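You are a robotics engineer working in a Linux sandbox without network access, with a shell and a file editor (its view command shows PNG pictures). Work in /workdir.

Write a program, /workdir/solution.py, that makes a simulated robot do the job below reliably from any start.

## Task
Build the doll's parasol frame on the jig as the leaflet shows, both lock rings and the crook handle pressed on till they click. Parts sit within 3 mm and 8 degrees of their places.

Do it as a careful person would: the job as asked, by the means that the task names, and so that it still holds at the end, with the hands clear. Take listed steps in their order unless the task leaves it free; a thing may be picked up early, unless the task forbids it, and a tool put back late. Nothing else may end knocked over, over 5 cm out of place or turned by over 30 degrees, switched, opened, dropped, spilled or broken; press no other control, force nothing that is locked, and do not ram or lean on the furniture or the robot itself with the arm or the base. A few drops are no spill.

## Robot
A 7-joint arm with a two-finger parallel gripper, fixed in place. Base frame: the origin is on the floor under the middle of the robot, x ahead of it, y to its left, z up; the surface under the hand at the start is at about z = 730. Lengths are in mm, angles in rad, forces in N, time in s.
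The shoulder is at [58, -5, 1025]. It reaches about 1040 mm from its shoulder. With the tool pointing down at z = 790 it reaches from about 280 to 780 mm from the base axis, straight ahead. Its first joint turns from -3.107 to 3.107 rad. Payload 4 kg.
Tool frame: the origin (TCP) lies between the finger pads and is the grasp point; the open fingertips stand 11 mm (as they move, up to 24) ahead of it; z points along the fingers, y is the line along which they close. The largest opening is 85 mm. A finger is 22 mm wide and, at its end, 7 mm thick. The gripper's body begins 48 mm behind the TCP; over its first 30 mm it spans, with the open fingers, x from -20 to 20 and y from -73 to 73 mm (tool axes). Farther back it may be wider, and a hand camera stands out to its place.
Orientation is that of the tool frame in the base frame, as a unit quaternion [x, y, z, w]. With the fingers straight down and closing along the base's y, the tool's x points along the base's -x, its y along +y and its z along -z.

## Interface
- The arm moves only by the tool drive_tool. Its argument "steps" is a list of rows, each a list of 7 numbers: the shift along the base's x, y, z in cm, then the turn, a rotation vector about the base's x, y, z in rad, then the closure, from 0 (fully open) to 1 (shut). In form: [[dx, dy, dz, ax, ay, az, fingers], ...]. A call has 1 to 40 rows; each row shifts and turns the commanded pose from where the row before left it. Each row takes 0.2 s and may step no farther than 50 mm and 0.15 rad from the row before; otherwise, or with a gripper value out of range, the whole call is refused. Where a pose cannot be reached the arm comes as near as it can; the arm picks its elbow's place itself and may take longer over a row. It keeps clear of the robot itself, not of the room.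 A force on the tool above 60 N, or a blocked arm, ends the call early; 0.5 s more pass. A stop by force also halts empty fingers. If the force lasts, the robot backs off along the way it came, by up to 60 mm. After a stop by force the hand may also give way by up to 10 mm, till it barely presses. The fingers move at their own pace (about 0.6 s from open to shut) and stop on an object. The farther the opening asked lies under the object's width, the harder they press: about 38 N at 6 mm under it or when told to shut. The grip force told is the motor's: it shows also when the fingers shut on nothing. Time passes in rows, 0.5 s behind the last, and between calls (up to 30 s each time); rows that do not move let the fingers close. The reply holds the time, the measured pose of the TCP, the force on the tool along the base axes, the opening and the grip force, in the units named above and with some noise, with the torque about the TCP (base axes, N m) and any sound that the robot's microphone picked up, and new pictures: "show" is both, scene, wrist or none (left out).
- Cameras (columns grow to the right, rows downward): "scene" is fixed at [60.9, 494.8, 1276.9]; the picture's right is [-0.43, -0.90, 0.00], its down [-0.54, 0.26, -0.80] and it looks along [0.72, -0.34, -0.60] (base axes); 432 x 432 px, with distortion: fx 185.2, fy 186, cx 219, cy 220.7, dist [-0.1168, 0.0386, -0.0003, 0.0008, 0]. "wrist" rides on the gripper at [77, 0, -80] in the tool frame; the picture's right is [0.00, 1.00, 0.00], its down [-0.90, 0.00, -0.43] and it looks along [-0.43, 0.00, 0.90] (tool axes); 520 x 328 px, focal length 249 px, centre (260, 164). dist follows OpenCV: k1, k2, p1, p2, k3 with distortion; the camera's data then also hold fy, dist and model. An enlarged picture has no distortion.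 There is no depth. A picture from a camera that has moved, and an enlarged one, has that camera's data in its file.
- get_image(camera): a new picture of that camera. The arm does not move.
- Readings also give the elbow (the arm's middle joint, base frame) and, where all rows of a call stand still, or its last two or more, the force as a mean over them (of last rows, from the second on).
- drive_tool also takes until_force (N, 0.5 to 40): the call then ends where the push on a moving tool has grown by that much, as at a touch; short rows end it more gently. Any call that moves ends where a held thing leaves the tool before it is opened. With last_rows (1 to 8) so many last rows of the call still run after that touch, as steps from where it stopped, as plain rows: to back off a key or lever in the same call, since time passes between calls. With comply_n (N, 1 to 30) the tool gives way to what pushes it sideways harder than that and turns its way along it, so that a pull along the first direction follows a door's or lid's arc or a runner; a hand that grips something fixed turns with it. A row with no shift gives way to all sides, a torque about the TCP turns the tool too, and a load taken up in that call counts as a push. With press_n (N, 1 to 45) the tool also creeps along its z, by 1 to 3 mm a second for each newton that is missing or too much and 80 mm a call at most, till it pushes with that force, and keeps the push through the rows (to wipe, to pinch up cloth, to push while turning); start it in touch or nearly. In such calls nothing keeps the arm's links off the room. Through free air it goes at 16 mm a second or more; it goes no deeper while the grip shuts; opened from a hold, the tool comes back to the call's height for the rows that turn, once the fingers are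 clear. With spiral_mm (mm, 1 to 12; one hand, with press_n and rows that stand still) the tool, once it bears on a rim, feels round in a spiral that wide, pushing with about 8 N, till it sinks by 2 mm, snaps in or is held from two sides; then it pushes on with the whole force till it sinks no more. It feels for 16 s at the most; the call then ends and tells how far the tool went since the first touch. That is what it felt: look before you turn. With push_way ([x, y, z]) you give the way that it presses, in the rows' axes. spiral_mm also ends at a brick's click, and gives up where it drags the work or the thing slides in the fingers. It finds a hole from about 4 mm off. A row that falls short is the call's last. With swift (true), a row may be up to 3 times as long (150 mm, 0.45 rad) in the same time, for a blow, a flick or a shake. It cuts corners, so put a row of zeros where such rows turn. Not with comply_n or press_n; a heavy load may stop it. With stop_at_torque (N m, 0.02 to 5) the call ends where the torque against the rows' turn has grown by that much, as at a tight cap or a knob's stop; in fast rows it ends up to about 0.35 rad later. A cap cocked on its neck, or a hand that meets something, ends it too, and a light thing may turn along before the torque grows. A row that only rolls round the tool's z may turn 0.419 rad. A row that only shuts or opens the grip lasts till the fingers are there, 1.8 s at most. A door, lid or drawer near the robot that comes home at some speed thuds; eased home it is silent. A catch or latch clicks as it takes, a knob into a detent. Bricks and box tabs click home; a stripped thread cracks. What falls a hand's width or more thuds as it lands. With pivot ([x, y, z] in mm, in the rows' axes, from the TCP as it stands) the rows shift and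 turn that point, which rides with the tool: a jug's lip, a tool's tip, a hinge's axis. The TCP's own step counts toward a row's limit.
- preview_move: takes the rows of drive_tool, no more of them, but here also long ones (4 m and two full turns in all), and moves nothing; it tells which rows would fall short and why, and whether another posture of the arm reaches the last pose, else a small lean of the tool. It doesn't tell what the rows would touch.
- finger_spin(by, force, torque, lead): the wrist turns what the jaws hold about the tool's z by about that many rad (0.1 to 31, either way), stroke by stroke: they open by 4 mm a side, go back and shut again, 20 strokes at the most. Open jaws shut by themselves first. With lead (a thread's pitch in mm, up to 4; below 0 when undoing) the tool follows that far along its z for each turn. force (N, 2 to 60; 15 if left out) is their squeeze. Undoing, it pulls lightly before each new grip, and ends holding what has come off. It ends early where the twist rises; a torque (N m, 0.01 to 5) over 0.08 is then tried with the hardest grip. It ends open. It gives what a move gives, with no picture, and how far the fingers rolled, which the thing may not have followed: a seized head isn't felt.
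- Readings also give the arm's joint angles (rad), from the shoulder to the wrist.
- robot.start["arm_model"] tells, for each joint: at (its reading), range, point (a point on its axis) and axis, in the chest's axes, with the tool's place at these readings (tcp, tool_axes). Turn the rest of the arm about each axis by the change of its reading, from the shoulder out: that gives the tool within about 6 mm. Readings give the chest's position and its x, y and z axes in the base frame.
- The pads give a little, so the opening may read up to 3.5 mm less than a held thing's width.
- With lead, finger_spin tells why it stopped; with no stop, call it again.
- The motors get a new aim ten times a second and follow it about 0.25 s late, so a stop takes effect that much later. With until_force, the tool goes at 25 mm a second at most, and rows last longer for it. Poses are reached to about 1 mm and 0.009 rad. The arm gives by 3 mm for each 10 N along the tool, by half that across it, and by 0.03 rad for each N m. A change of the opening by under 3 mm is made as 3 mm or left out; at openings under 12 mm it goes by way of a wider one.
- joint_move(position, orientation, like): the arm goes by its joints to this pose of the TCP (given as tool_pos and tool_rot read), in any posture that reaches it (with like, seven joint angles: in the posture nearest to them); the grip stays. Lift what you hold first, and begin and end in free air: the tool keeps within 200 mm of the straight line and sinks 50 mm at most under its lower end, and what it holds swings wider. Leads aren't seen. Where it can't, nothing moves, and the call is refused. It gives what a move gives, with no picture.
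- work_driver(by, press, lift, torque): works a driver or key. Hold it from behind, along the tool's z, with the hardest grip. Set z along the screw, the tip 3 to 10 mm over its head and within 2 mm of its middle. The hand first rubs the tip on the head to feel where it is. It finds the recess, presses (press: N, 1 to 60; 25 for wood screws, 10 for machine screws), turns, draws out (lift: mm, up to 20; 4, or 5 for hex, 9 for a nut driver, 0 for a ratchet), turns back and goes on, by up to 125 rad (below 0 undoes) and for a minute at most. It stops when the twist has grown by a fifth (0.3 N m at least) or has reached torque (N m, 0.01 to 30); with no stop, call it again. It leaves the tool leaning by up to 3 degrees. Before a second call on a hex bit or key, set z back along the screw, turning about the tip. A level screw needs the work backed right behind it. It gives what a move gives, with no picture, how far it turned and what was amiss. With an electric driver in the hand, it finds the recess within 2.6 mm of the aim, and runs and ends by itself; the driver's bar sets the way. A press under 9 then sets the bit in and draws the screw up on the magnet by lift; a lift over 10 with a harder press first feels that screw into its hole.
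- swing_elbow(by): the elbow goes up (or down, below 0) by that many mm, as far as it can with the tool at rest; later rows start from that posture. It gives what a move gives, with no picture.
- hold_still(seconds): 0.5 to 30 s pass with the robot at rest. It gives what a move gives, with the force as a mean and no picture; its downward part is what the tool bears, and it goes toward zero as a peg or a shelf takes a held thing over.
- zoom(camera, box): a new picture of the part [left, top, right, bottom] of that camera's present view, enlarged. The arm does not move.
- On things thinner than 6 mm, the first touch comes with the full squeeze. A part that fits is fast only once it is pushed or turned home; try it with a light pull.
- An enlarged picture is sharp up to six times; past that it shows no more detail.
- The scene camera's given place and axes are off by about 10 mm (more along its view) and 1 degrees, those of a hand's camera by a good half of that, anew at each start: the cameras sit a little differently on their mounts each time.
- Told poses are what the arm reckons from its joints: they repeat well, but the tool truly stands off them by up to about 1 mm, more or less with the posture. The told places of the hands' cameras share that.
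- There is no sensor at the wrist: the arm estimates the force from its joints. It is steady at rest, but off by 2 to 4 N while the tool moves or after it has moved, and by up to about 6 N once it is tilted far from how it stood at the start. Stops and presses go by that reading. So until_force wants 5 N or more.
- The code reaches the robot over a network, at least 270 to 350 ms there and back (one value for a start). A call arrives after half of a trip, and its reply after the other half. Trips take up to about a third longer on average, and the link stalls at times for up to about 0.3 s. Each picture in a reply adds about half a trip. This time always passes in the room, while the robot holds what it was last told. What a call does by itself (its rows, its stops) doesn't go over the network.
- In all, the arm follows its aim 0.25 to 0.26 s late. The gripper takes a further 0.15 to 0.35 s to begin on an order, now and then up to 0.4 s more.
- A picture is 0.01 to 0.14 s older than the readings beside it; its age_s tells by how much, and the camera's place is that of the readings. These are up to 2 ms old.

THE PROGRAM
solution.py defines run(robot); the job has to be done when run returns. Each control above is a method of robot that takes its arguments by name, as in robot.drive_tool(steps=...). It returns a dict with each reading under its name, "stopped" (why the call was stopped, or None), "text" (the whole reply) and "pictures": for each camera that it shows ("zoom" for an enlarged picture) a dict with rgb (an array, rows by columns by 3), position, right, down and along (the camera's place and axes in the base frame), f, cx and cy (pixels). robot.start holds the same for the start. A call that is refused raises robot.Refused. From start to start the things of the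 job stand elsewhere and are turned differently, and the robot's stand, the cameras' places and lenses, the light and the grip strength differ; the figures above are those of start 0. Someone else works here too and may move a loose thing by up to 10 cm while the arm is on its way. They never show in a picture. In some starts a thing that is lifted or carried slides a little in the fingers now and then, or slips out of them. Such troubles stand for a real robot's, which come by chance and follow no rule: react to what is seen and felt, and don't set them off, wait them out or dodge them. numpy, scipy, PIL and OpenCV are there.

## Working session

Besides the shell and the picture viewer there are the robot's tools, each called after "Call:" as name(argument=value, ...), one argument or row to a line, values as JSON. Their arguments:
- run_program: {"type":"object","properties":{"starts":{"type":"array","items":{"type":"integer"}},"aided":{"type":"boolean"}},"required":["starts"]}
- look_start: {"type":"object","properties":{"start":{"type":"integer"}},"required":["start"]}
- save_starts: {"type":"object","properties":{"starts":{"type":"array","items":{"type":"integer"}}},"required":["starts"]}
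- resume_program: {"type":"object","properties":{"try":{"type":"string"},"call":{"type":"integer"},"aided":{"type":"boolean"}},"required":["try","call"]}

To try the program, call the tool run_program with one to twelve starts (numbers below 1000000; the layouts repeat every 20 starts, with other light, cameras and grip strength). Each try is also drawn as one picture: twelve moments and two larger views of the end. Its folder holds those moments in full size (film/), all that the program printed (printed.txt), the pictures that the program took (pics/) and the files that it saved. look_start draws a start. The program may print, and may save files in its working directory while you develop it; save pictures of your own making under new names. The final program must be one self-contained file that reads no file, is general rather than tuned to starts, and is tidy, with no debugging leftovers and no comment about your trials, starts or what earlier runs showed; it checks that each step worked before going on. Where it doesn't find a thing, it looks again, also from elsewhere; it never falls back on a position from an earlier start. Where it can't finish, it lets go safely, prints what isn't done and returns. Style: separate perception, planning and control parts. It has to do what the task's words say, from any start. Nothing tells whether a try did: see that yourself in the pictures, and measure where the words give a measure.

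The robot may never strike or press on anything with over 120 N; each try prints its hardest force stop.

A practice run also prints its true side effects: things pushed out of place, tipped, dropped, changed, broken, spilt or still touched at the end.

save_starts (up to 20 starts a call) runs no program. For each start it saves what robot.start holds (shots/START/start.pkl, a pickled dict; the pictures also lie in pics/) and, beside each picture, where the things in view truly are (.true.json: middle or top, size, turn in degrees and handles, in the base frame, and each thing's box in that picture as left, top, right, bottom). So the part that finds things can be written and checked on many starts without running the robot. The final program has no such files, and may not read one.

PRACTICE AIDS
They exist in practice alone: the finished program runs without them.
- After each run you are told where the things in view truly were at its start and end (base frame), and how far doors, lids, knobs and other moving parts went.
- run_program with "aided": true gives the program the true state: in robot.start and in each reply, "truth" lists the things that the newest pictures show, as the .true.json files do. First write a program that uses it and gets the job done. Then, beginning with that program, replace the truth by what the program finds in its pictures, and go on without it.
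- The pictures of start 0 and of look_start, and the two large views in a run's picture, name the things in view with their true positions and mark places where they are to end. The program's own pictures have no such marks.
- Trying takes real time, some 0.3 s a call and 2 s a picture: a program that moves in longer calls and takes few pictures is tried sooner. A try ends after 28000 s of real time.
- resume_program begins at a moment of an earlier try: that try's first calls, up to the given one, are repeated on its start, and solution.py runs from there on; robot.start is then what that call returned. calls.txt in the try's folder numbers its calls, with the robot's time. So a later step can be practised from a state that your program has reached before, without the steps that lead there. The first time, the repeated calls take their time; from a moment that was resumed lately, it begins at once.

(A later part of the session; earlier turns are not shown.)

```bash
cd /workdir; cat src/00_geometry.py src/10_models.py
```

```text
"""Builds the doll's parasol frame on its jig.

The file has five parts: geometry, models of the things, perception, planning and control;
the job at its end puts them together. Lengths are in mm, angles in rad, forces in N.
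Poses are 4 x 4 matrices in the base frame unless their name says otherwise.
"""
import functools
import itertools
from dataclasses import dataclass, field

import cv2
import numpy as np
from scipy.spatial import ConvexHull
from scipy.spatial.transform import Rotation

# ======================================================================================
# Geometry
# ======================================================================================

DEG = np.pi / 180
SIXTH = np.pi / 3
UP = np.array([0.0, 0.0, 1.0])


def shift(x=0.0, y=0.0, z=0.0):
    pose = np.eye(4)
    pose[:3, 3] = x, y, z
    return pose


def turn(vector):
    pose = np.eye(4)
    pose[:3, :3] = cv2.Rodrigues(np.asarray(vector, float))[0]
    return pose


def turn_x(angle):
    return turn([angle, 0, 0])


def turn_y(angle):
    return turn([0, angle, 0])


def turn_z(angle):
    return turn([0, 0, angle])


def inverse(pose):
    result = np.eye(4)
    result[:3, :3] = pose[:3, :3].T
    result[:3, 3] = -pose[:3, :3].T @ pose[:3, 3]
    return result


def apply(pose, points):
    return np.asarray(points, float) @ pose[:3, :3].T + pose[:3, 3]


def rotation_vector(matrix):
    return Rotation.from_matrix(matrix[:3, :3]).as_rotvec()


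def nudged(pose, twist):
    """The pose moved along and turned about its own axes."""
    return pose @ shift(*twist[:3]) @ turn(twist[3:])


def twist_between(start, end):
    step = inverse(start) @ end
    return np.r_[step[:3, 3], rotation_vector(step)]


def gap(first, second):
    """Distance and angle between two poses."""
    twist = twist_between(first, second)
    return norm(twist[:3]), norm(twist[3:])


def raised(pose, height):
    return shift(z=height) @ pose


def norm(vectors):
    return np.linalg.norm(vectors, axis=-1)


def unit(vectors):
    return vectors / np.maximum(norm(vectors), 1e-9)[..., None]


def wrap(angle, period=2 * np.pi):
    return (angle + period / 2) % period - period / 2


def bearing(vector):
    return np.arctan2(vector[1], vector[0])


def heading(angle):
    return np.array([np.cos(angle), np.sin(angle), 0.0])


def yaw_of(pose):
    return bearing(pose[:3, 0])


def tilt_of(pose):
    return np.arccos(np.clip(pose[2, 2], -1, 1))


def level_pose(place, yaw):
    return shift(*place) @ turn_z(yaw)


def swing(start, end):
    """The shortest turn that takes one direction to another."""
    axis = np.cross(start, end)
    if norm(axis) < 1e-9:
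        axis = 1e-12 * np.cross(start, [0.6, 0.64, 0.48])
    return turn(axis / norm(axis) * np.arctan2(norm(axis), start @ end))


def circle(radius, z=0.0, count=48, phase=0.0):
    angles = phase + np.arange(count) * 2 * np.pi / count
    return np.c_[radius * np.cos(angles), radius * np.sin(angles), np.full(count, z)]


def rounded(corners, radius, steps=4):
    """A convex counter-clockwise outline with its corners rounded."""
    corners, outline = np.asarray(corners, float), []
    for before, corner, after in zip(np.roll(corners, 1, 0), corners, np.roll(corners, -1, 0)):
        first = bearing(corner - before) - np.pi / 2
        sweep = wrap(bearing(after - corner) - np.pi / 2 - first)
        centre = corner - heading(first + sweep / 2)[:2] * radius / np.cos(sweep / 2)
        outline += [centre + radius * heading(first + sweep * k / steps)[:2] for k in range(steps + 1)]
    return np.array(outline)


def rectangle(half_x, half_y):
    return np.array([[half_x, -half_y], [half_x, half_y], [-half_x, half_y], [-half_x, -half_y]], float)


class Shape:
    """A rigid thing: its sharp edges, its round sides and the convex solids that fill it."""

    def __init__(self):
        self.edges = np.zeros((0, 2, 3))
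        self.barrels = np.zeros((0, 8))
        self.solids = []
        self._packed = None

    def loop(self, points):
        self.edges = np.concatenate([self.edges, np.stack([points, np.roll(points, -1, 0)], 1)])
        return self

    def solid(self, points, edges=True):
        """Adds the convex hull of the points."""
        points = np.asarray(points, float)
        hull = ConvexHull(points)
        _, distinct = np.unique(np.round(hull.equations, 3) + 0.0, axis=0, return_index=True)
        self.solids.append((hull.equations[distinct], points[hull.vertices]))
        if edges:
            pairs = {tuple(sorted(np.delete(face, k)))
                     for face, plane, neighbours in zip(hull.simplices, hull.equations, hull.neighbors)
                     for k, other in enumerate(neighbours) if plane[:3] @ hull.equations[other, :3] < 0.93}
            self.edges = np.concatenate([self.edges, points[np.array(sorted(pairs))]])
        return self

    def prism(self, outline, bottom, top, edges=True):
        return self.solid([[x, y, z] for z in (bottom, top) for x, y in np.asarray(outline)[:, :2]], edges)

    def box(self, xs, ys, zs, edges=True):
        return self.solid(list(itertools.product(xs, ys, zs)), edges)

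    def barrel(self, start, end, radius, end_radius=None):
        """Adds a round side, whose outline depends on where it is seen from."""
        row = np.r_[start, end, radius, radius if end_radius is None else end_radius]
        self.barrels = np.vstack([self.barrels, row])
        return self

    def turned(self, profile, bore=()):
        """Adds a body of revolution about z; profile and bore list (radius, z) from below."""
        for radius, z in (*profile, *bore):
            self.loop(circle(radius, z))
        for (r0, z0), (r1, z1) in zip(profile, profile[1:]):
            if z1 - z0 > 2:
                self.barrel([0, 0, z0], [0, 0, z1], r0, r1)
        if not bore:
            return self.solid(np.vstack([circle(r, z, 12) for r, z in profile]), False)
        for k in range(8):
            ring = [circle(r, z, 16)[[2 * k, 2 * k + 1, (2 * k + 2) % 16]] for r, z in profile]
            ring += [circle(r / np.cos(np.pi / 8), z, 8)[[k, (k + 1) % 8]] for r, z in bore]
            self.solid(np.vstack(ring), False)
        return self

    def add(self, other, pose):
        self.edges = np.concatenate([self.edges, apply(pose, other.edges)])
        ends = [apply(pose, other.barrels[:, k:k + 3]) for k in (0, 3)]
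        self.barrels = np.vstack([self.barrels, np.c_[ends[0], ends[1], other.barrels[:, 6:]]])
        self.solids += [(planes @ inverse(pose), apply(pose, corners)) for planes, corners in other.solids]
        return self

    def outline(self, eye):
        """All edges, with the sides of the barrels as they are seen from the eye."""
        start, end, radii = self.barrels[:, :3], self.barrels[:, 3:6], self.barrels[:, 6:]
        axis = unit(end - start)
        towards = eye - start
        towards = towards - axis * np.sum(towards * axis, 1, keepdims=True)
        cosine = np.minimum(radii[:, 0] / np.maximum(norm(towards), 1e-6), 1)[:, None]
        front, side = unit(towards) * cosine, np.cross(axis, unit(towards)) * np.sqrt(1 - cosine ** 2)
        sides = [np.stack([start + out * radii[:, :1], end + out * radii[:, 1:]], 1)
                 for out in (front + side, front - side)]
        return np.concatenate([self.edges, *sides])

    @property
    def corners(self):
        return np.vstack([corners for _, corners in self.solids])

    @property
    def spheres(self):
        """Middles and radii of spheres round the solids."""
        if self._packed is None:
            middles = np.array([(c.min(0) + c.max(0)) / 2 for _, c in self.solids])
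            self._packed = middles, np.array([norm(c - m).max() for (_, c), m in zip(self.solids, middles)])
        return self._packed

    def hides(self, points, eye, margin=-0.12):
        """Which of the points this shape, grown by the margin, hides from the eye."""
        hidden = np.zeros(len(points), bool)
        if not self.solids or not len(points):
            return hidden
        rays = eye - points
        middles, radii = self.spheres
        offsets = middles[:, None] - points
        along = np.clip(np.sum(offsets * rays, 2) / np.sum(rays * rays, 1), 0, 1)
        near = norm(offsets - along[..., None] * rays) < radii[:, None] + max(margin, 0)
        for k in np.flatnonzero(near.any(1)):
            which = np.flatnonzero(near[k] & ~hidden)
            planes = self.solids[k][0]
            height = points[which] @ planes[:, :3].T + planes[:, 3] - margin
            rate = rays[which] @ planes[:, :3].T
            crossing = -height / np.where(np.abs(rate) < 1e-9, 1e-9, rate)
            enter = np.where(rate <= -1e-9, crossing, 0).max(1, initial=0)
            leave = np.where(rate > -1e-9, crossing, 1).min(1, initial=1)
            hidden[which] = enter < leave
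        return hidden

    def clearance(self, points, limit):
        """For each point, a lower bound of its distance from the shape, up to the limit."""
        result = np.full(len(points), float(limit))
        middles, radii = self.spheres
        near = norm(middles[:, None] - points) < radii[:, None] + limit
        for k in np.flatnonzero(near.any(1)):
            planes, which = self.solids[k][0], np.flatnonzero(near[k])
            result[which] = np.minimum(result[which], (points[which] @ planes[:, :3].T + planes[:, 3]).max(1))
        return result


# ======================================================================================
# Models of the things and of the hand
# ======================================================================================

TABLE_Z = 730.0
BOARD_TOP = 12.0
STICK_TOP = 200.0
PIN_RADIUS = 16.2
MAX_OPENING = 85.0


def jig_shape():
    """Origin under the stick on the table, x towards a fork."""
    jig = Shape().prism(rounded(circle(165, 0, 6)[:, :2], 20), 0, 16)
    jig.turned([(49.9, 16), (49.9, 26), (47.9, 28)]).turned([(9.5, 28), (9.5, 34)])
    jig.solid(np.vstack([circle(r, z, 6, SIXTH / 2) for r, z in ((5.2, 34), (5.2, 168), (4.2, 170))]))
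    jig.turned([(3.03, 170), (3.03, 198.85), (1.9, STICK_TOP)])
    fork = Shape().box((128, 140), (-11, 11), (16, 40))
    for side in (1, -1):
        fork.solid([(x, side * y, z) for x in (128, 140) for y, z in ((3.1, 40), (11, 40), (11, 49), (5.7, 49))])
    for k in range(6):
        jig.add(fork, turn_z(k * SIXTH))
    return jig


def hub_shape(top):
    """The notch or the runner: origin in the middle of the underside, x along a slot."""
    mirror = turn_z(SIXTH) @ np.diag([1, -1, 1, 1.0])
    ridge = heading(SIXTH / 2)

    def both_sides(points):
        return np.vstack([points, apply(mirror, points)])

    def at(radius, z):
        return radius * ridge + [0, 0, z]

    sector = Shape().solid(both_sides([(x, 3.17, z) for x in (9.2, 25.03) for z in (0, 9)]
                                      + [at(25.45, 0), at(25.45, 9)]), False)
    lip = Shape().solid([(x, 3.17, z) for x in (19.2, 25.03) for z in (9, 12)] + [(20.15, 4.36, 14.5), (24.7, 4.36, 14.5)]
                        + [at(22.17, 9), at(22.17, 12), at(23.27, 14.5), at(25.45, 9), at(25.45, 14.5)], False)
    lines = [[(10, 3.17, 0), (25.03, 3.17, 0), at(25.45, 0), at(25.45, 14.5), (24.7, 4.36, 14.5), (20.15, 4.36, 14.5),
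              at(23.27, 14.5)],
             [(25.03, 3.17, 0), (25.03, 3.17, 12), (24.7, 4.36, 14.5)],
             [(10, 3.17, 9), (19.2, 3.17, 9), at(22.17, 9)],
             [(19.2, 3.17, 9), (19.2, 3.17, 12), (25.03, 3.17, 12)],
             [(19.2, 3.17, 12), (20.15, 4.36, 14.5)]]
    lip.edges = np.array([pair for line in lines for pair in zip(line, line[1:])], float)
    sector.add(lip, np.eye(4)).add(lip, mirror)
    hub = Shape().turned([(10.5, 0), (10.5, top - 1), (9.5, top)])
    hub.loop(circle(5.48, top, 6, SIXTH / 2)).loop(circle(5.48, 0, 6, SIXTH / 2))
    for k in range(6):
        hub.add(sector, turn_z(k * SIXTH))
    return hub


def tube_shape(radius, height, bevel, bore, lead_in):
    """A ring that is the same either way up: origin in the middle of the underside."""
    return Shape().turned([(radius - bevel, 0), (radius, bevel), (radius, height - bevel), (radius - bevel, height)],
                          [(bore + lead_in, 0), (bore, lead_in), (bore, height - lead_in), (bore + lead_in, height)])


def cup_shape():
    """Origin in the middle of the open underside."""
    cup = Shape().turned([(14.5, 0), (15, 0.5), (15, 12.5), (14.5, 13)], [(12.45, 0), (12.45, 10)])
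    return cup.loop(circle(3.85, 13)).loop(circle(3.85, 10)).solid(np.vstack([circle(14, z, 12) for z in (10, 13)]), False)


def crook_shape(stem=6.9, tube=6.4, joint=34.0, bend=40.0, radius=19.8, sweep=3.3):
    """Origin in the middle of the socket's mouth, the hook towards x."""
    crook = Shape().turned([(stem, 0), (stem, joint)])
    spine = [np.array([0, 0, joint])] + [np.array([radius - radius * np.cos(a), 0, bend + radius * np.sin(a)])
                                         for a in np.linspace(0, sweep, 15)]
    for start, end in zip(spine, spine[1:]):
        ring = apply(swing(UP, unit(end - start)), circle(tube - 0.3, 0, 8))
        crook.barrel(start, end, tube).solid(np.vstack([start + ring, end + ring]), False)
    return crook.loop(spine[-1] + apply(turn_y(sweep), circle(tube)))


def rod_shape(near, far, half_width, half_height, bevel):
    """A rib's or stretcher's bar and cross pin: origin in the pin, x along the bar."""
    profile = [(x, side * z) for side in (1, -1) for x, z in (
        (near, half_height - bevel), (near + bevel, half_height), (far - bevel, half_height), (far, half_height - bevel))]
    rod = Shape().solid([(x, y, z) for x, z in profile for y in (-half_width, half_width)])
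    return rod.add(Shape().turned([(1.5, -6), (1.5, 6)]), turn_x(np.pi / 2))


def rib_shape(near=-3.2, far=148.5, half_width=2.5, half_height=3.0, bevel=1.8, clip0=62.0, clip1=78.0,
              flare=4.7, clip_top=13.0, sheet=1.2, knee=3.0):
    rib = rod_shape(near, far, half_width, half_height, bevel)
    for side in (1, -1):
        section = ((half_width, -half_height), (half_width + sheet, -half_height), (flare + sheet, clip_top), (flare, clip_top))
        rib.solid([(x, side * y, z) for x in (clip0, clip1) for y, z in section])
    return rib


def slab_shape(half_x, half_y):
    return Shape().prism(rounded(rectangle(half_x, half_y), 8, 3), 0, BOARD_TOP)


def fingertip(opening):
    """How far the fingertips stand ahead of the TCP."""
    return np.sqrt(57.15 ** 2 - (opening / 2 - 5.3) ** 2) - 32.45


def pads_shape(opening):
    pads = Shape()
    for side in (1, -1):
        pads.box((-11, 11), (side * opening / 2, side * (opening / 2 + 6.6)), (fingertip(opening) - 37.5, fingertip(opening)))
    return pads


@functools.cache
def hand_shape(opening):
    """The fingers, the gripper's body, the cameras and the wrist, in the tool frame."""
    hand, tip, half = pads_shape(opening), fingertip(opening), opening / 2
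    for side in (1, -1):
        hand.box((-8, 8), (side * (half + 6), side * (half + 13.5)), (tip - 40, tip - 6), False)
        links = ((half, tip - 36), (half + 17, tip - 36), (half + 31, tip - 50), (62 + 0.13 * opening, -62 - 0.33 * opening),
                 (30, -100), (5, -80))
        hand.solid([(x, side * y, z) for x in (-19.5, 19.5) for y, z in links], False)
    hand.box((-20, 20), (-25, 25), (-100, -48), False).box((-55, -30), (-18, 18), (-119, -81), False)
    hand.solid(np.vstack([circle(r, z, 10) for r, z in ((39, -99), (39, -230), (50, -280), (50, -350))]), False)
    return hand


@functools.cache
def hand_with_cameras(opening):
    hand = Shape().add(hand_shape(opening), np.eye(4)).box((35, 82), (-46, 46), (-165, -130), False)
    return hand.solid([(x, y, z) for y in (-16, 16) for x, z in ((84, -80), (99, -99), (80, -113), (60, -92), (37, -124), (37, -112))], False)
```

```bash
cd /workdir; cat src/20_fitting.py src/40_motion.py src/50_arm.py
```

```text
# ======================================================================================
# Perception: pictures and the fitting of shapes to them
# ======================================================================================

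NOMINAL_MOUNT = np.array([[0, -0.9029, -0.4298, 77.0], [1, 0, 0, 0], [0, -0.4298, 0.9029, -80.0], [0, 0, 0, 1]])
NOMINAL_MOUNT[:3, :3] = Rotation.from_matrix(NOMINAL_MOUNT[:3, :3]).as_matrix()


@dataclass(eq=False)
class Body:
    """A shape at a pose. In a fit it may stray from that pose by `slack`, along and about its axes."""
    shape: Shape
    pose: np.ndarray
    slack: tuple = (0,) * 6
    in_hand: bool = False
    score: float = 0.0
    spread: np.ndarray = None


class View:
    """A picture without distortion, with the camera that took it."""

    def __init__(self, picture, mount=None, opening=85.0):
        self.focal, self.centre = picture["f"], np.array([picture["cx"], picture["cy"]], float)
        self.rgb = np.ascontiguousarray(picture["rgb"])
        if picture.get("dist") is not None and np.any(picture["dist"]):
            lens = np.array([[self.focal, 0, self.centre[0]], [0, picture.get("fy", self.focal), self.centre[1]], [0, 0, 1]])
            ideal = lens.copy()
            ideal[1, 1] = self.focal
            self.rgb = cv2.undistort(self.rgb, lens, np.asarray(picture["dist"], float), None, ideal)
        self.size = np.array(self.rgb.shape[1::-1])
        told = shift(*picture["position"])
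        told[:3, :3] = Rotation.from_matrix(np.c_[picture["right"], picture["down"], picture["along"]]).as_matrix()
        self.mount = mount
        self.tool = told if mount is None else told @ inverse(NOMINAL_MOUNT)
        self.fingers = None if mount is None else Body(hand_shape(round(opening)), np.eye(4), in_hand=True)
        self.tone = cv2.GaussianBlur(np.sqrt(self.rgb.astype(np.float32) + 6), (0, 0), 0.8)
        self.noise = 0.02 + float(np.median(norm(np.diff(self.tone[::4], axis=1))))
        self._slopes = {}

    @property
    def camera(self):
        return self.tool if self.mount is None else self.tool @ self.mount.pose

    @property
    def eye(self):
        return self.camera[:3, 3]

    def pose_of(self, body):
        return self.tool @ body.pose if body.in_hand else body.pose

    def project(self, points):
        local = apply(inverse(self.camera), points)
        return self.centre + self.focal * local[..., :2] / np.maximum(local[..., 2:], 1.0) - PIXEL_MIDDLE

    def rays(self, pixels):
        flat = (np.asarray(pixels, float) + PIXEL_MIDDLE - self.centre) / self.focal
        return unit(np.concatenate([flat, np.ones_like(flat[..., :1])], -1) @ self.camera[:3, :3].T)

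    def on_level(self, pixels, z):
        rays = self.rays(pixels)
        return self.eye + rays * (z - self.eye[2]) / np.minimum(rays[..., 2:], -1e-3)

    def scale_at(self, point):
        """Pixels for each mm at that point."""
        return self.focal / max(apply(inverse(self.camera), point)[2], 20.0)

    def frames(self, pixels, border=2):
        return np.all((pixels >= border) & (pixels <= self.size - 1 - border), -1)

    def hidden(self, points, bodies, margin=0.4):
        """Which points the fingers or the given bodies hide."""
        hidden = np.zeros(len(points), bool)
        for body in [*bodies, self.fingers]:
            if body is not None:
                back = inverse(self.pose_of(body))
                grown = FINGER_MARGIN if body is self.fingers else margin
                hidden |= body.shape.hides(apply(back, points), apply(back, self.eye), grown)
        return hidden

    def edge_samples(self, body, others=(), spacing=5.0, border=2):
        """Points on the body's visible edges (own frame), their pixels and the edges' normals there."""
        pose = self.pose_of(body)
        eye = apply(inverse(pose), self.eye)
        edges = body.shape.outline(eye)
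        lengths = norm(np.diff(self.project(apply(pose, edges)), axis=1)[:, 0])
        ends = np.cumsum(np.minimum(lengths, 1500))
        marks = np.arange(spacing / 2, ends[-1], spacing)
        which = np.searchsorted(ends, marks)
        part = 1 - (ends[which] - marks) / np.minimum(lengths[which], 1500)
        along = edges[which, 1] - edges[which, 0]
        points = edges[which, 0] + part[:, None] * along
        pixels = self.project(apply(pose, points))
        keep = np.flatnonzero(self.frames(pixels, border))
        keep = keep[~body.shape.hides(points[keep], eye)]
        keep = keep[~self.hidden(apply(pose, points[keep]), [other for other in others if other is not body], -0.12)]
        tangents = unit(self.project(apply(pose, points[keep] + 0.01 * unit(along[keep]))) - pixels[keep])
        return points[keep], pixels[keep], tangents[:, ::-1] * [1, -1]

    def steps(self, pixels, normals, reach):
        """The brightness or colour steps along each normal: their offsets and their strengths (0 to 1)."""
        offsets = np.arange(-reach - 2, reach + 3, dtype=np.float32)
        profile = 0
        for aside in (-1.5, 0, 1.5):
            start = pixels + aside * normals[:, ::-1] * [1, -1]
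            grid = (start[:, None] + offsets[None, :, None] * normals[:, None]).astype(np.float32)
            profile = profile + cv2.remap(self.tone, grid, None, cv2.INTER_LINEAR, borderMode=cv2.BORDER_REPLICATE)
        slope = norm(profile[:, 2:] - profile[:, :-2]) / 6
        before, middle, after = slope[:, :-2], slope[:, 1:-1], slope[:, 2:]
        peak = (middle >= before) & (middle > after)
        where = offsets[2:-2] + 0.5 * (before - after) / np.minimum(before - 2 * middle + after, -1e-6) * peak
        strength = peak * middle ** 2 / (middle ** 2 + (3 * self.noise) ** 2) * (middle > 1.2 * self.noise)
        best = np.argsort(-middle * peak, 1)[:, :6]
        return np.take_along_axis(where, best, 1), np.take_along_axis(strength, best, 1)

    def slope_maps(self, shrink):
        """For eight directions, how well an edge across that direction shows near each pixel of the shrunk picture."""
        if shrink not in self._slopes:
            tone = cv2.resize(self.tone, None, fx=1 / shrink, fy=1 / shrink, interpolation=cv2.INTER_AREA)
            dx, dy = cv2.Scharr(tone, -1, 1, 0) / 32, cv2.Scharr(tone, -1, 0, 1) / 32
            xx, yy, xy = (dx * dx).sum(2), (dy * dy).sum(2), (dx * dy).sum(2)
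            strength = (xx + yy) / (xx + yy + (0.25 + self.noise) ** 2)
            angle = 0.5 * np.arctan2(2 * xy, xx - yy)
            maps = [strength * np.cos(angle - k * np.pi / 8) ** 8 for k in range(8)]
            maps = [cv2.GaussianBlur(m.astype(np.float32), (0, 0), 0.7) for m in maps]
            self._slopes[shrink] = np.array(maps) - 0.7 * np.mean(maps, 0)
        return self._slopes[shrink]


PIXEL_MIDDLE = 0.5
FINGER_MARGIN = 1.0
SAMPLES_PER_VIEW = 60


def pixel_rates(view, body, points, normals):
    """How far the samples move along their normals as the body, the camera's mount and the tool are nudged."""
    to_camera = inverse(view.camera) @ view.pose_of(body)
    local = apply(to_camera, points)
    across = np.c_[normals, -np.sum(normals * local[:, :2], 1) / local[:, 2]] * view.focal / local[:, 2:]
    own = across @ to_camera[:3, :3]
    return np.c_[own, np.cross(points, own)], -np.c_[across, np.cross(local, across)]


def fit(views, bodies, others=(), reach=8.0, mount_slack=None, wobble=0.0, finest=1.0):
    """Moves the bodies until their edges lie on those in the pictures, and scores each from 0 to 1.

    reach is how far off (pixels) they may be at first. With mount_slack the hand camera's mount is
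    fitted too; with wobble (mm) each picture may have been taken that far from its told place.
    """
    mount = views[0].mount
    movers = [*bodies, *([mount] if mount_slack is not None else [])]
    slack = np.concatenate([body.slack for body in bodies] + [mount_slack] * (mount_slack is not None)
                           + [np.r_[[wobble] * 3, [wobble / 600] * 3]] * len(views))
    free = slack > 0
    origins, told = [mover.pose for mover in movers], [view.tool for view in views]
    total = np.zeros(len(slack))
    rounds = max(int(np.ceil(np.log2(max(reach / finest, 1)))), 1)
    normal = np.eye(free.sum())
    for width in [*np.geomspace(reach / 1.5, finest, rounds + 1), finest]:
        rates, places, strengths, shares, owners = [], [], [], [], []
        for v, view in enumerate(views):
            for b, body in enumerate(bodies):
                points, pixels, normals = view.edge_samples(body, [*others, *bodies], 4.0 + width)
                if not len(points):
                    continue
                rate = np.zeros((len(points), len(slack)))
                rate[:, 6 * b:6 * b + 6], by_camera = pixel_rates(view, body, points, normals)
                if mount_slack is not None:
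                    rate[:, 6 * len(bodies):6 * len(movers)] = by_camera
                if not body.in_hand:
                    rate[:, 6 * (len(movers) + v):6 * (len(movers) + v + 1)] = by_camera
                where, strength = view.steps(pixels, normals, int(2.5 * width) + 1)
                rates.append(rate[:, free] * slack[free])
                places.append(where)
                strengths.append(strength)
                shares.append(np.full(len(points), min(1.0, SAMPLES_PER_VIEW / len(points))))
                owners.append(np.full(len(points), b))
        if not rates:
            for body in bodies:
                body.score, body.spread = 0.0, np.array(body.slack, float)
            break
        rates, places, strengths, shares, owners = map(np.concatenate, (rates, places, strengths, shares, owners))
        step, so_far = np.zeros(free.sum()), total[free] / slack[free]
        for _ in range(8):
            likeness = strengths * np.exp(-0.5 * ((places - (rates @ step)[:, None]) / width) ** 2)
            support = likeness.sum(1)
            aim = (likeness * places).sum(1) / np.maximum(support, 1e-9)
            weight = shares * support / (support + 0.25) / (0.6 * width) ** 2
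            normal = rates.T @ (rates * weight[:, None]) + np.eye(len(step))
            step = np.linalg.solve(normal, rates.T @ (weight * aim) - so_far)
        total[free] += step * slack[free]
        for k, (mover, origin) in enumerate(zip(movers, origins)):
            mover.pose = nudged(origin, total[6 * k:6 * k + 6])
        if wobble:
            for k, (view, tool) in enumerate(zip(views, told), len(movers)):
                view.tool = nudged(tool @ mount.pose, total[6 * k:6 * k + 6]) @ inverse(mount.pose)
        spread = np.zeros(len(slack))
        spread[free] = np.sqrt(np.diag(np.linalg.inv(normal))) * slack[free]
        for b, body in enumerate(bodies):
            mine = owners == b
            body.score = float(likeness[mine].max(1).sum() / (mine.sum() + 5))
            body.spread = spread[6 * b:6 * b + 6]
    for view, tool in zip(views, told):
        view.tool = tool
    return total[6 * len(movers):].reshape(-1, 6)


# ======================================================================================
# Planning: the arm's postures and its routes
# ======================================================================================

SHOULDER = np.array([60.0, 0.0, 1024.6])
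UPPER_ARM, FOREARM, HAND_LENGTH = 420.7, 314.4, 309.5
JOINT_LOW = np.array([-3.05, -2.2, -3.05, 0.035, -3.05, -2.04, -3.05])
JOINT_HIGH = np.array([3.05, 2.2, 3.05, 2.53, 3.05, 2.04, 3.05])
LINKS = ((0, 0, 0), (0, -11.8, UPPER_ARM), (0, 0, 0), (0, 12.8, FOREARM), (0, 0, 0), (0, 0, HAND_LENGTH), (0, 0, 0))
ROW_SHIFT, ROW_TURN = 44.0, 0.135
UNUSABLE = 1e3


def tool_axes(side, lean=0.0):
    """The tool pointing down with its camera towards the bearing `side`, and leaning over to it."""
    return turn_z(side) @ turn_x(np.pi) @ turn_y(-lean)


def joint_turns(index, angles):
    """The rotations of one joint for a batch of angles, and its axis."""
    c, s, zero, one = np.cos(angles), np.sin(angles), np.zeros_like(angles), np.ones_like(angles)
    if index % 2:
        return np.stack([c, zero, s, zero, one, zero, -s, zero, c], 1).reshape(-1, 3, 3), np.array([0, 1.0, 0])
    sign = 1.0 if index == 0 else -1.0
    return np.stack([c, -sign * s, zero, sign * s, c, zero, zero, zero, one], 1).reshape(-1, 3, 3), sign * UP


def forward(joints):
    """For a batch of postures: the tool's poses, the Jacobians (m, rad) and the elbows."""
    axes, place = np.tile(np.eye(3), (len(joints), 1, 1)), np.tile(SHOULDER, (len(joints), 1))
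    hinges, places = [], []
    for index, link in enumerate(LINKS):
        turns, axis = joint_turns(index, joints[:, index])
        hinges.append(axes @ axis)
        places.append(place)
        axes = axes @ turns
        place = place + axes @ np.array(link, float)
    hinges, places = np.stack(hinges, 1), np.stack(places, 1)
    poses = np.tile(np.eye(4), (len(joints), 1, 1))
    poses[:, :3, :3], poses[:, :3, 3] = axes * [-1, -1, 1], place
    jacobians = np.concatenate([np.cross(hinges, place[:, None] - places) / 1000, hinges], 2).transpose(0, 2, 1)
    return poses, jacobians, places[:, 3]


def wrist_of(pose):
    return pose[:3, 3] - HAND_LENGTH * pose[:3, 2]


def postures(pose):
    """Postures, elbow up, that put the tool near this pose."""
    reach = wrist_of(pose) - SHOULDER
    distance = norm(reach)
    if not 250 < distance < UPPER_ARM + FOREARM - 3:
        return np.zeros((0, 7))
    out = reach / distance
    along = (distance ** 2 + UPPER_ARM ** 2 - FOREARM ** 2) / (2 * distance)
    up = unit(UP - out * out[2])
    swivels = np.linspace(-0.9, 0.9, 13)[:, None]
    elbows = along * out + np.sqrt(UPPER_ARM ** 2 - along ** 2) * (np.cos(swivels) * up + np.sin(swivels) * np.cross(out, up))
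    forwards = np.where(elbows[:, :2] @ out[:2] > -40, 1, -1)
    q1 = np.arctan2(elbows[:, 1] * forwards, elbows[:, 0] * forwards)
    q2 = np.arccos(elbows[:, 2] / UPPER_ARM) * forwards
    axes = joint_turns(0, q1)[0] @ joint_turns(1, q2)[0]
    forearm = np.einsum("nij,ni->nj", axes, unit(reach - elbows))
    q3, q4 = np.arctan2(-forearm[:, 1], forearm[:, 0]), np.arccos(forearm[:, 2])
    axes = axes @ joint_turns(2, q3)[0] @ joint_turns(3, q4)[0]
    rest = axes.transpose(0, 2, 1) @ (pose[:3, :3] * [-1, -1, 1])
    q5, q6 = -np.arctan2(rest[:, 1, 2], rest[:, 0, 2]), np.arccos(np.clip(rest[:, 2, 2], -1, 1))
    q7 = -np.arctan2(rest[:, 2, 1], -rest[:, 2, 0])
    plain = np.c_[q1, q2, q3, q4, q5, q6, q7]
    return np.vstack([plain, np.c_[plain[:, :4], wrap(q5 + np.pi), -q6, wrap(q7 + np.pi)]])


def strain(joints, jacobians, elbows):
    """How near each posture is to a joint's end, to a singularity or to the bench."""
    room = np.minimum(joints - JOINT_LOW, JOINT_HIGH - joints)
    ease = np.sqrt(np.maximum(np.linalg.eigvalsh(jacobians @ jacobians.transpose(0, 2, 1))[:, 0], 1e-9))
    cost = 2 * np.sum(np.maximum(1 - room / 0.35, 0) ** 2, 1) + (0.06 / ease) ** 2
    cost += np.maximum(1 - (elbows[:, 2] - SHOULDER[2]) / 200, 0) ** 2
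    return cost + UNUSABLE * ((room.min(1) < 0.06) | (ease < 0.018) | (elbows[:, 2] < SHOULDER[2] + 30))


def track(joints, path):
    """Follows a path of poses from a batch of postures as the arm would: last postures, worst strains."""
    joints, worst = joints.copy(), np.zeros(len(joints))
    for pose in path:
        for _ in range(6):
            poses, jacobians, elbows = forward(joints)
            turns = Rotation.from_matrix(pose[:3, :3] @ poses[:, :3, :3].transpose(0, 2, 1)).as_rotvec()
            errors = np.c_[(pose[:3, 3] - poses[:, :3, 3]) / 1000, turns]
            if np.all((norm(errors) < 0.004) | (worst >= UNUSABLE)):
                break
            damped = jacobians @ jacobians.transpose(0, 2, 1) + 1e-4 * np.eye(6)
            steps = np.einsum("nij,ni->nj", jacobians, np.linalg.solve(damped, errors[..., None])[..., 0])
            joints += steps * np.minimum(1, 0.3 / np.maximum(np.abs(steps).max(1, keepdims=True), 1e-9))
        worst = np.maximum(worst, strain(joints, jacobians, elbows) + UNUSABLE * (norm(errors) > 0.006))
        if worst.min() >= UNUSABLE:
            break
    return joints, worst


def side_and_slant(pose):
    """Splits a tool's orientation into its camera's bearing and a slant away from straight down."""
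    upright = swing(pose[:3, 2], -UP) @ pose
    return yaw_of(upright), rotation_vector(inverse(upright) @ pose)


def blend(start, end, parts, long_way=False):
    """Poses between two tool poses; the tool turns about the vertical the short or the long way round."""
    (side0, slant0), (side1, slant1) = side_and_slant(start), side_and_slant(end)
    sweep = wrap(side1 - side0)
    sweep -= long_way * 2 * np.pi * np.sign(sweep)
    return [shift(*(start[:3, 3] + part * (end[:3, 3] - start[:3, 3]))) @ tool_axes(side0 + part * sweep)
            @ turn(slant0 + part * (slant1 - slant0)) for part in parts]


def stretch(start, end, row_shift=ROW_SHIFT, long_way=False, eased=True):
    """The poses of the rows from one pose to another, starting and ending gently."""
    probe = blend(start, end, (0, 0.02, 0.5, 0.52, 0.98, 1), long_way)
    angle = 50 * max(gap(a, b)[1] for a, b in zip(probe[::2], probe[1::2]))
    full = max(norm(end[:3, 3] - start[:3, 3]) / row_shift, angle / ROW_TURN, 0.01)
    count = int(np.ceil(full + 1.5 * eased))
    speeds = np.minimum(1, (np.minimum(np.arange(count), np.arange(count)[::-1]) + 1) / 2.5) if eased else np.ones(count)
    while speeds.max() * full > speeds.sum():
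        speeds = np.insert(speeds, len(speeds) // 2, speeds.max())
    return blend(start, end, np.cumsum(speeds) / speeds.sum(), long_way)


def through(poses, row_shift=ROW_SHIFT):
    return [poses[0]] + [pose for start, end in zip(poses, poses[1:]) for pose in stretch(start, end, row_shift, eased=False)]


def surface_points(shape, spacing=4.0):
    """Points along a shape's edges and round sides."""
    edges = np.concatenate([shape.outline(eye) for eye in np.diag([1e4, 1e4, 1e4])[:1 + bool(len(shape.barrels))]])
    points = [np.linspace(a, b, int(norm(b - a) / spacing) + 2) for a, b in edges]
    points = np.vstack([*points, shape.corners])
    return points[np.unique(np.round(points / (0.6 * spacing)), axis=0, return_index=True)[1]]


@functools.cache
def skin(shape):
    return surface_points(shape)


class Obstacles:
    """The table and the things on it, as the hand and its load must keep clear of them."""

    def __init__(self, bodies):
        self.bodies = list(bodies)
        self.points = np.vstack([np.zeros((0, 3))] + [apply(body.pose, skin(body.shape)) for body in self.bodies])
        self.boxes = [apply(body.pose, body.shape.corners) for body in self.bodies]
        self.boxes = [(corners.min(0), corners.max(0)) for corners in self.boxes]

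    def room(self, shape, pose, limit=20.0):
        """How far a shape at this pose stays from everything, up to the limit."""
        corners = apply(pose, shape.corners)
        low, high = corners.min(0) - limit, corners.max(0) + limit
        room = min(limit, corners[:, 2].min() - TABLE_Z)
        near = self.points[np.all((self.points > low) & (self.points < high), 1)]
        if len(near):
            room = min(room, shape.clearance(apply(inverse(pose), near), limit).min())
        for body, (start, end) in zip(self.bodies, self.boxes):
            inside = corners[np.all((corners > start - limit) & (corners < end + limit), 1)]
            if len(inside):
                room = min(room, body.shape.clearance(apply(inverse(body.pose), inside), limit).min())
        return room

    def room_on(self, path, opening, load=None, limit=20.0, give_up=-np.inf):
        """The least room along a path for the hand and for the body that it holds."""
        least = limit
        for pose in path:
            least = min(least, self.room(hand_with_cameras(round(opening)), pose, limit))
            if load is not None:
                least = min(least, self.room(load.shape, pose @ load.pose, limit))
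            if least < give_up:
                break
        return least


def work_strain(work):
    """The least strain with which any posture gets through these tool poses."""
    starts = postures(work[0])
    return track(starts, through(work, 60))[1].min() if len(starts) else UNUSABLE


def lifted(pose, height):
    """The pose raised to this height, and drawn in or out where the arm needs that."""
    if height <= pose[2, 3]:
        return pose
    pose = raised(pose, height - pose[2, 3])
    reach = wrist_of(pose) - SHOULDER
    flat = np.clip(norm(reach[:2]), 230, np.sqrt(max(700 ** 2 - reach[2] ** 2, 230 ** 2)))
    return shift(*(unit(reach[:2]) * flat - reach[:2])) @ pose


@dataclass
class Route:
    """Rows to drive, then (if the posture has to change) a move by the joints, then more rows."""
    first: list
    swap: tuple = None
    last: list = field(default_factory=list)


def plan_route(start, joints, work, obstacles, opening, load=None):
    """A free route to the first of the poses `work` that ends in a posture fit for them all."""
    goal, job, now = work[0], through(work, 60), np.array([joints], float)
    ends = obstacles.room_on([start, goal], opening, load)
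    needed, least = min(12.0, 0.7 * ends), work_strain(work)
    lowest = max(start[2, 3], goal[2, 3])
    heights = [h for h in TABLE_Z + np.array([90, 130, 180, 240, 290, 340]) if h > lowest + 15]

    def free(corners, long_way=False):
        legs = [stretch(a, b, 14, long_way and k == len(corners) // 2 - 1, False)
                for k, (a, b) in enumerate(zip(corners, corners[1:]))]
        return all(obstacles.room_on(leg, opening, load, needed + 1, needed) >= needed for leg in legs)

    def rows(corners, long_way=False):
        return [pose for k, (a, b) in enumerate(zip(corners, corners[1:])) if max(gap(a, b)) > 1e-4
                for pose in stretch(a, b, ROW_SHIFT, long_way and k == len(corners) // 2 - 1)]

    fallback = None
    for height in [0, lowest, *heights]:
        corners = [start, lifted(start, height), lifted(goal, height), goal]
        for long_way in (False, True):
            path = rows(corners, long_way)
            arrived, on_way = track(now, path)
            if on_way[0] < 12 and free(corners, long_way):
                at_work = track(arrived, job)[1][0]
                if at_work < least + 1.0:
                    return Route(path)
                if at_work < 6 and fallback is None:
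                    fallback = Route(path)
    for height in [lowest, *heights]:
        above, over = lifted(start, height), lifted(goal, height)
        risen, rising = track(now, rows([start, above]))
        options = postures(over)
        if rising[0] >= max(UNUSABLE, track(now, [start])[1][0] + 1) or not len(options):
            continue
        options = track(options, [over])[0]
        costs = track(options, [over, *rows([over, goal]), *job])[1] + 0.15 * np.abs(options - risen).max(1)
        if costs.min() >= UNUSABLE or not (free([start, above]) and free([over, goal])):
            continue
        for best in np.argsort(costs)[:3]:
            sweep = forward(np.linspace(risen[0], options[best], 40))[0]
            if costs[best] < UNUSABLE and obstacles.room_on(sweep, opening, load, 41, 40) >= 40:
                return Route(rows([start, above]), (over, options[best]), rows([over, goal]))
    return fallback


# ======================================================================================
# Control: the arm, its gripper and its camera
# ======================================================================================

class Setback(Exception):
    """A step did not go as planned; it may be tried again."""


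class Arm:
    def __init__(self, robot):
        self.robot = robot
        self.mount = Body(None, NOMINAL_MOUNT.copy())
        self.closure = 0.0
        self._note(robot.start)
        self.aim = self.pose

    def _note(self, reply):
        self.reply = reply
        self.pose = shift(*reply["tool_pos"])
        self.pose[:3, :3] = Rotation.from_quat(reply["tool_rot"]).as_matrix()
        self.joints = np.array(reply["joint angles"], float)
        self.opening = float(reply["width"])
        self.force = np.array(reply["force"], float)

    def drive(self, path, **options):
        """Drives a row to each pose of the path. Returns why it stopped short, if it did."""
        for first in range(0, len(path), 40):
            rows, last = [], self.aim
            for pose in path[first:first + 40]:
                turning = rotation_vector(pose[:3, :3] @ last[:3, :3].T)
                rows.append([*map(float, (pose[:3, 3] - last[:3, 3]) / 10), *map(float, turning), self.closure])
                last = pose
            self._note(self.robot.drive_tool(steps=rows, **options))
            off, askew = gap(self.pose, last)
            if self.reply["stopped"] or off > 12 or askew > 0.06:
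                self.aim = self.pose
                return self.reply["stopped"] or "fell short"
            self.aim = last
        return None

    def move(self, goal, row_shift=ROW_SHIFT):
        """Goes straight to a pose through free air."""
        stopped = self.drive(stretch(self.aim, goal, row_shift))
        if stopped:
            raise Setback(f"the arm stopped on its way: {stopped}")

    def follow(self, route):
        stopped = self.drive(route.first)
        if route.swap and not stopped:
            pose, like = route.swap
            quaternion = Rotation.from_matrix(pose[:3, :3]).as_quat()
            try:
                self._note(self.robot.joint_move(position=pose[:3, 3].tolist(), orientation=quaternion.tolist(),
                                                 like=like.tolist()))
            except self.robot.Refused as refusal:
                raise Setback(f"the arm can't change its posture: {refusal}") from None
            stopped = self.reply["stopped"]
            self.aim = self.pose if stopped else pose
            stopped = stopped or self.drive(route.last)
        if stopped:
            raise Setback(f"the arm stopped on its way: {stopped}")

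    def set_opening(self, opening):
        self.closure = float(np.clip(1 - opening / MAX_OPENING, 0, 1))
        self.drive([self.aim])

    def picture(self, points=None, margin=6.0):
        """A picture from the hand's camera, enlarged to show these points with a margin (mm) round them."""
        box = None if points is None else self._box(np.atleast_2d(points), margin)
        reply = self.robot.get_image(camera="wrist") if box is None else self.robot.zoom(camera="wrist", box=box)
        view = View(reply["pictures"]["wrist" if box is None else "zoom"], self.mount, self.opening)
        drift = twist_between(self.aim, view.tool)
        if norm(drift[:3]) < 3:
            self.aim = nudged(self.aim, 0.5 * drift)
        return view

    def _box(self, points, margin):
        whole = self.robot.start["pictures"]["wrist"]
        size = np.array(whole["rgb"].shape[1::-1], float)
        local = apply(inverse(self.aim @ self.mount.pose), points)
        depth = np.maximum(local[:, 2:], 30)
        pixels = [whole["cx"], whole["cy"]] + whole["f"] * local[:, :2] / depth
        low = np.clip((pixels - margin * whole["f"] / depth).min(0), 0, size)
        high = np.clip((pixels + margin * whole["f"] / depth).max(0), 0, size)
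        share = max(((high - low) / size).max() / 1.1, 1 / 6.6)
        if share > 0.85:
            return None
        corner = np.clip((low + high - share * size) / 2, 0, (1 - share) * size)
        return [int(value) for value in (*corner, *(corner + share * size))]
```

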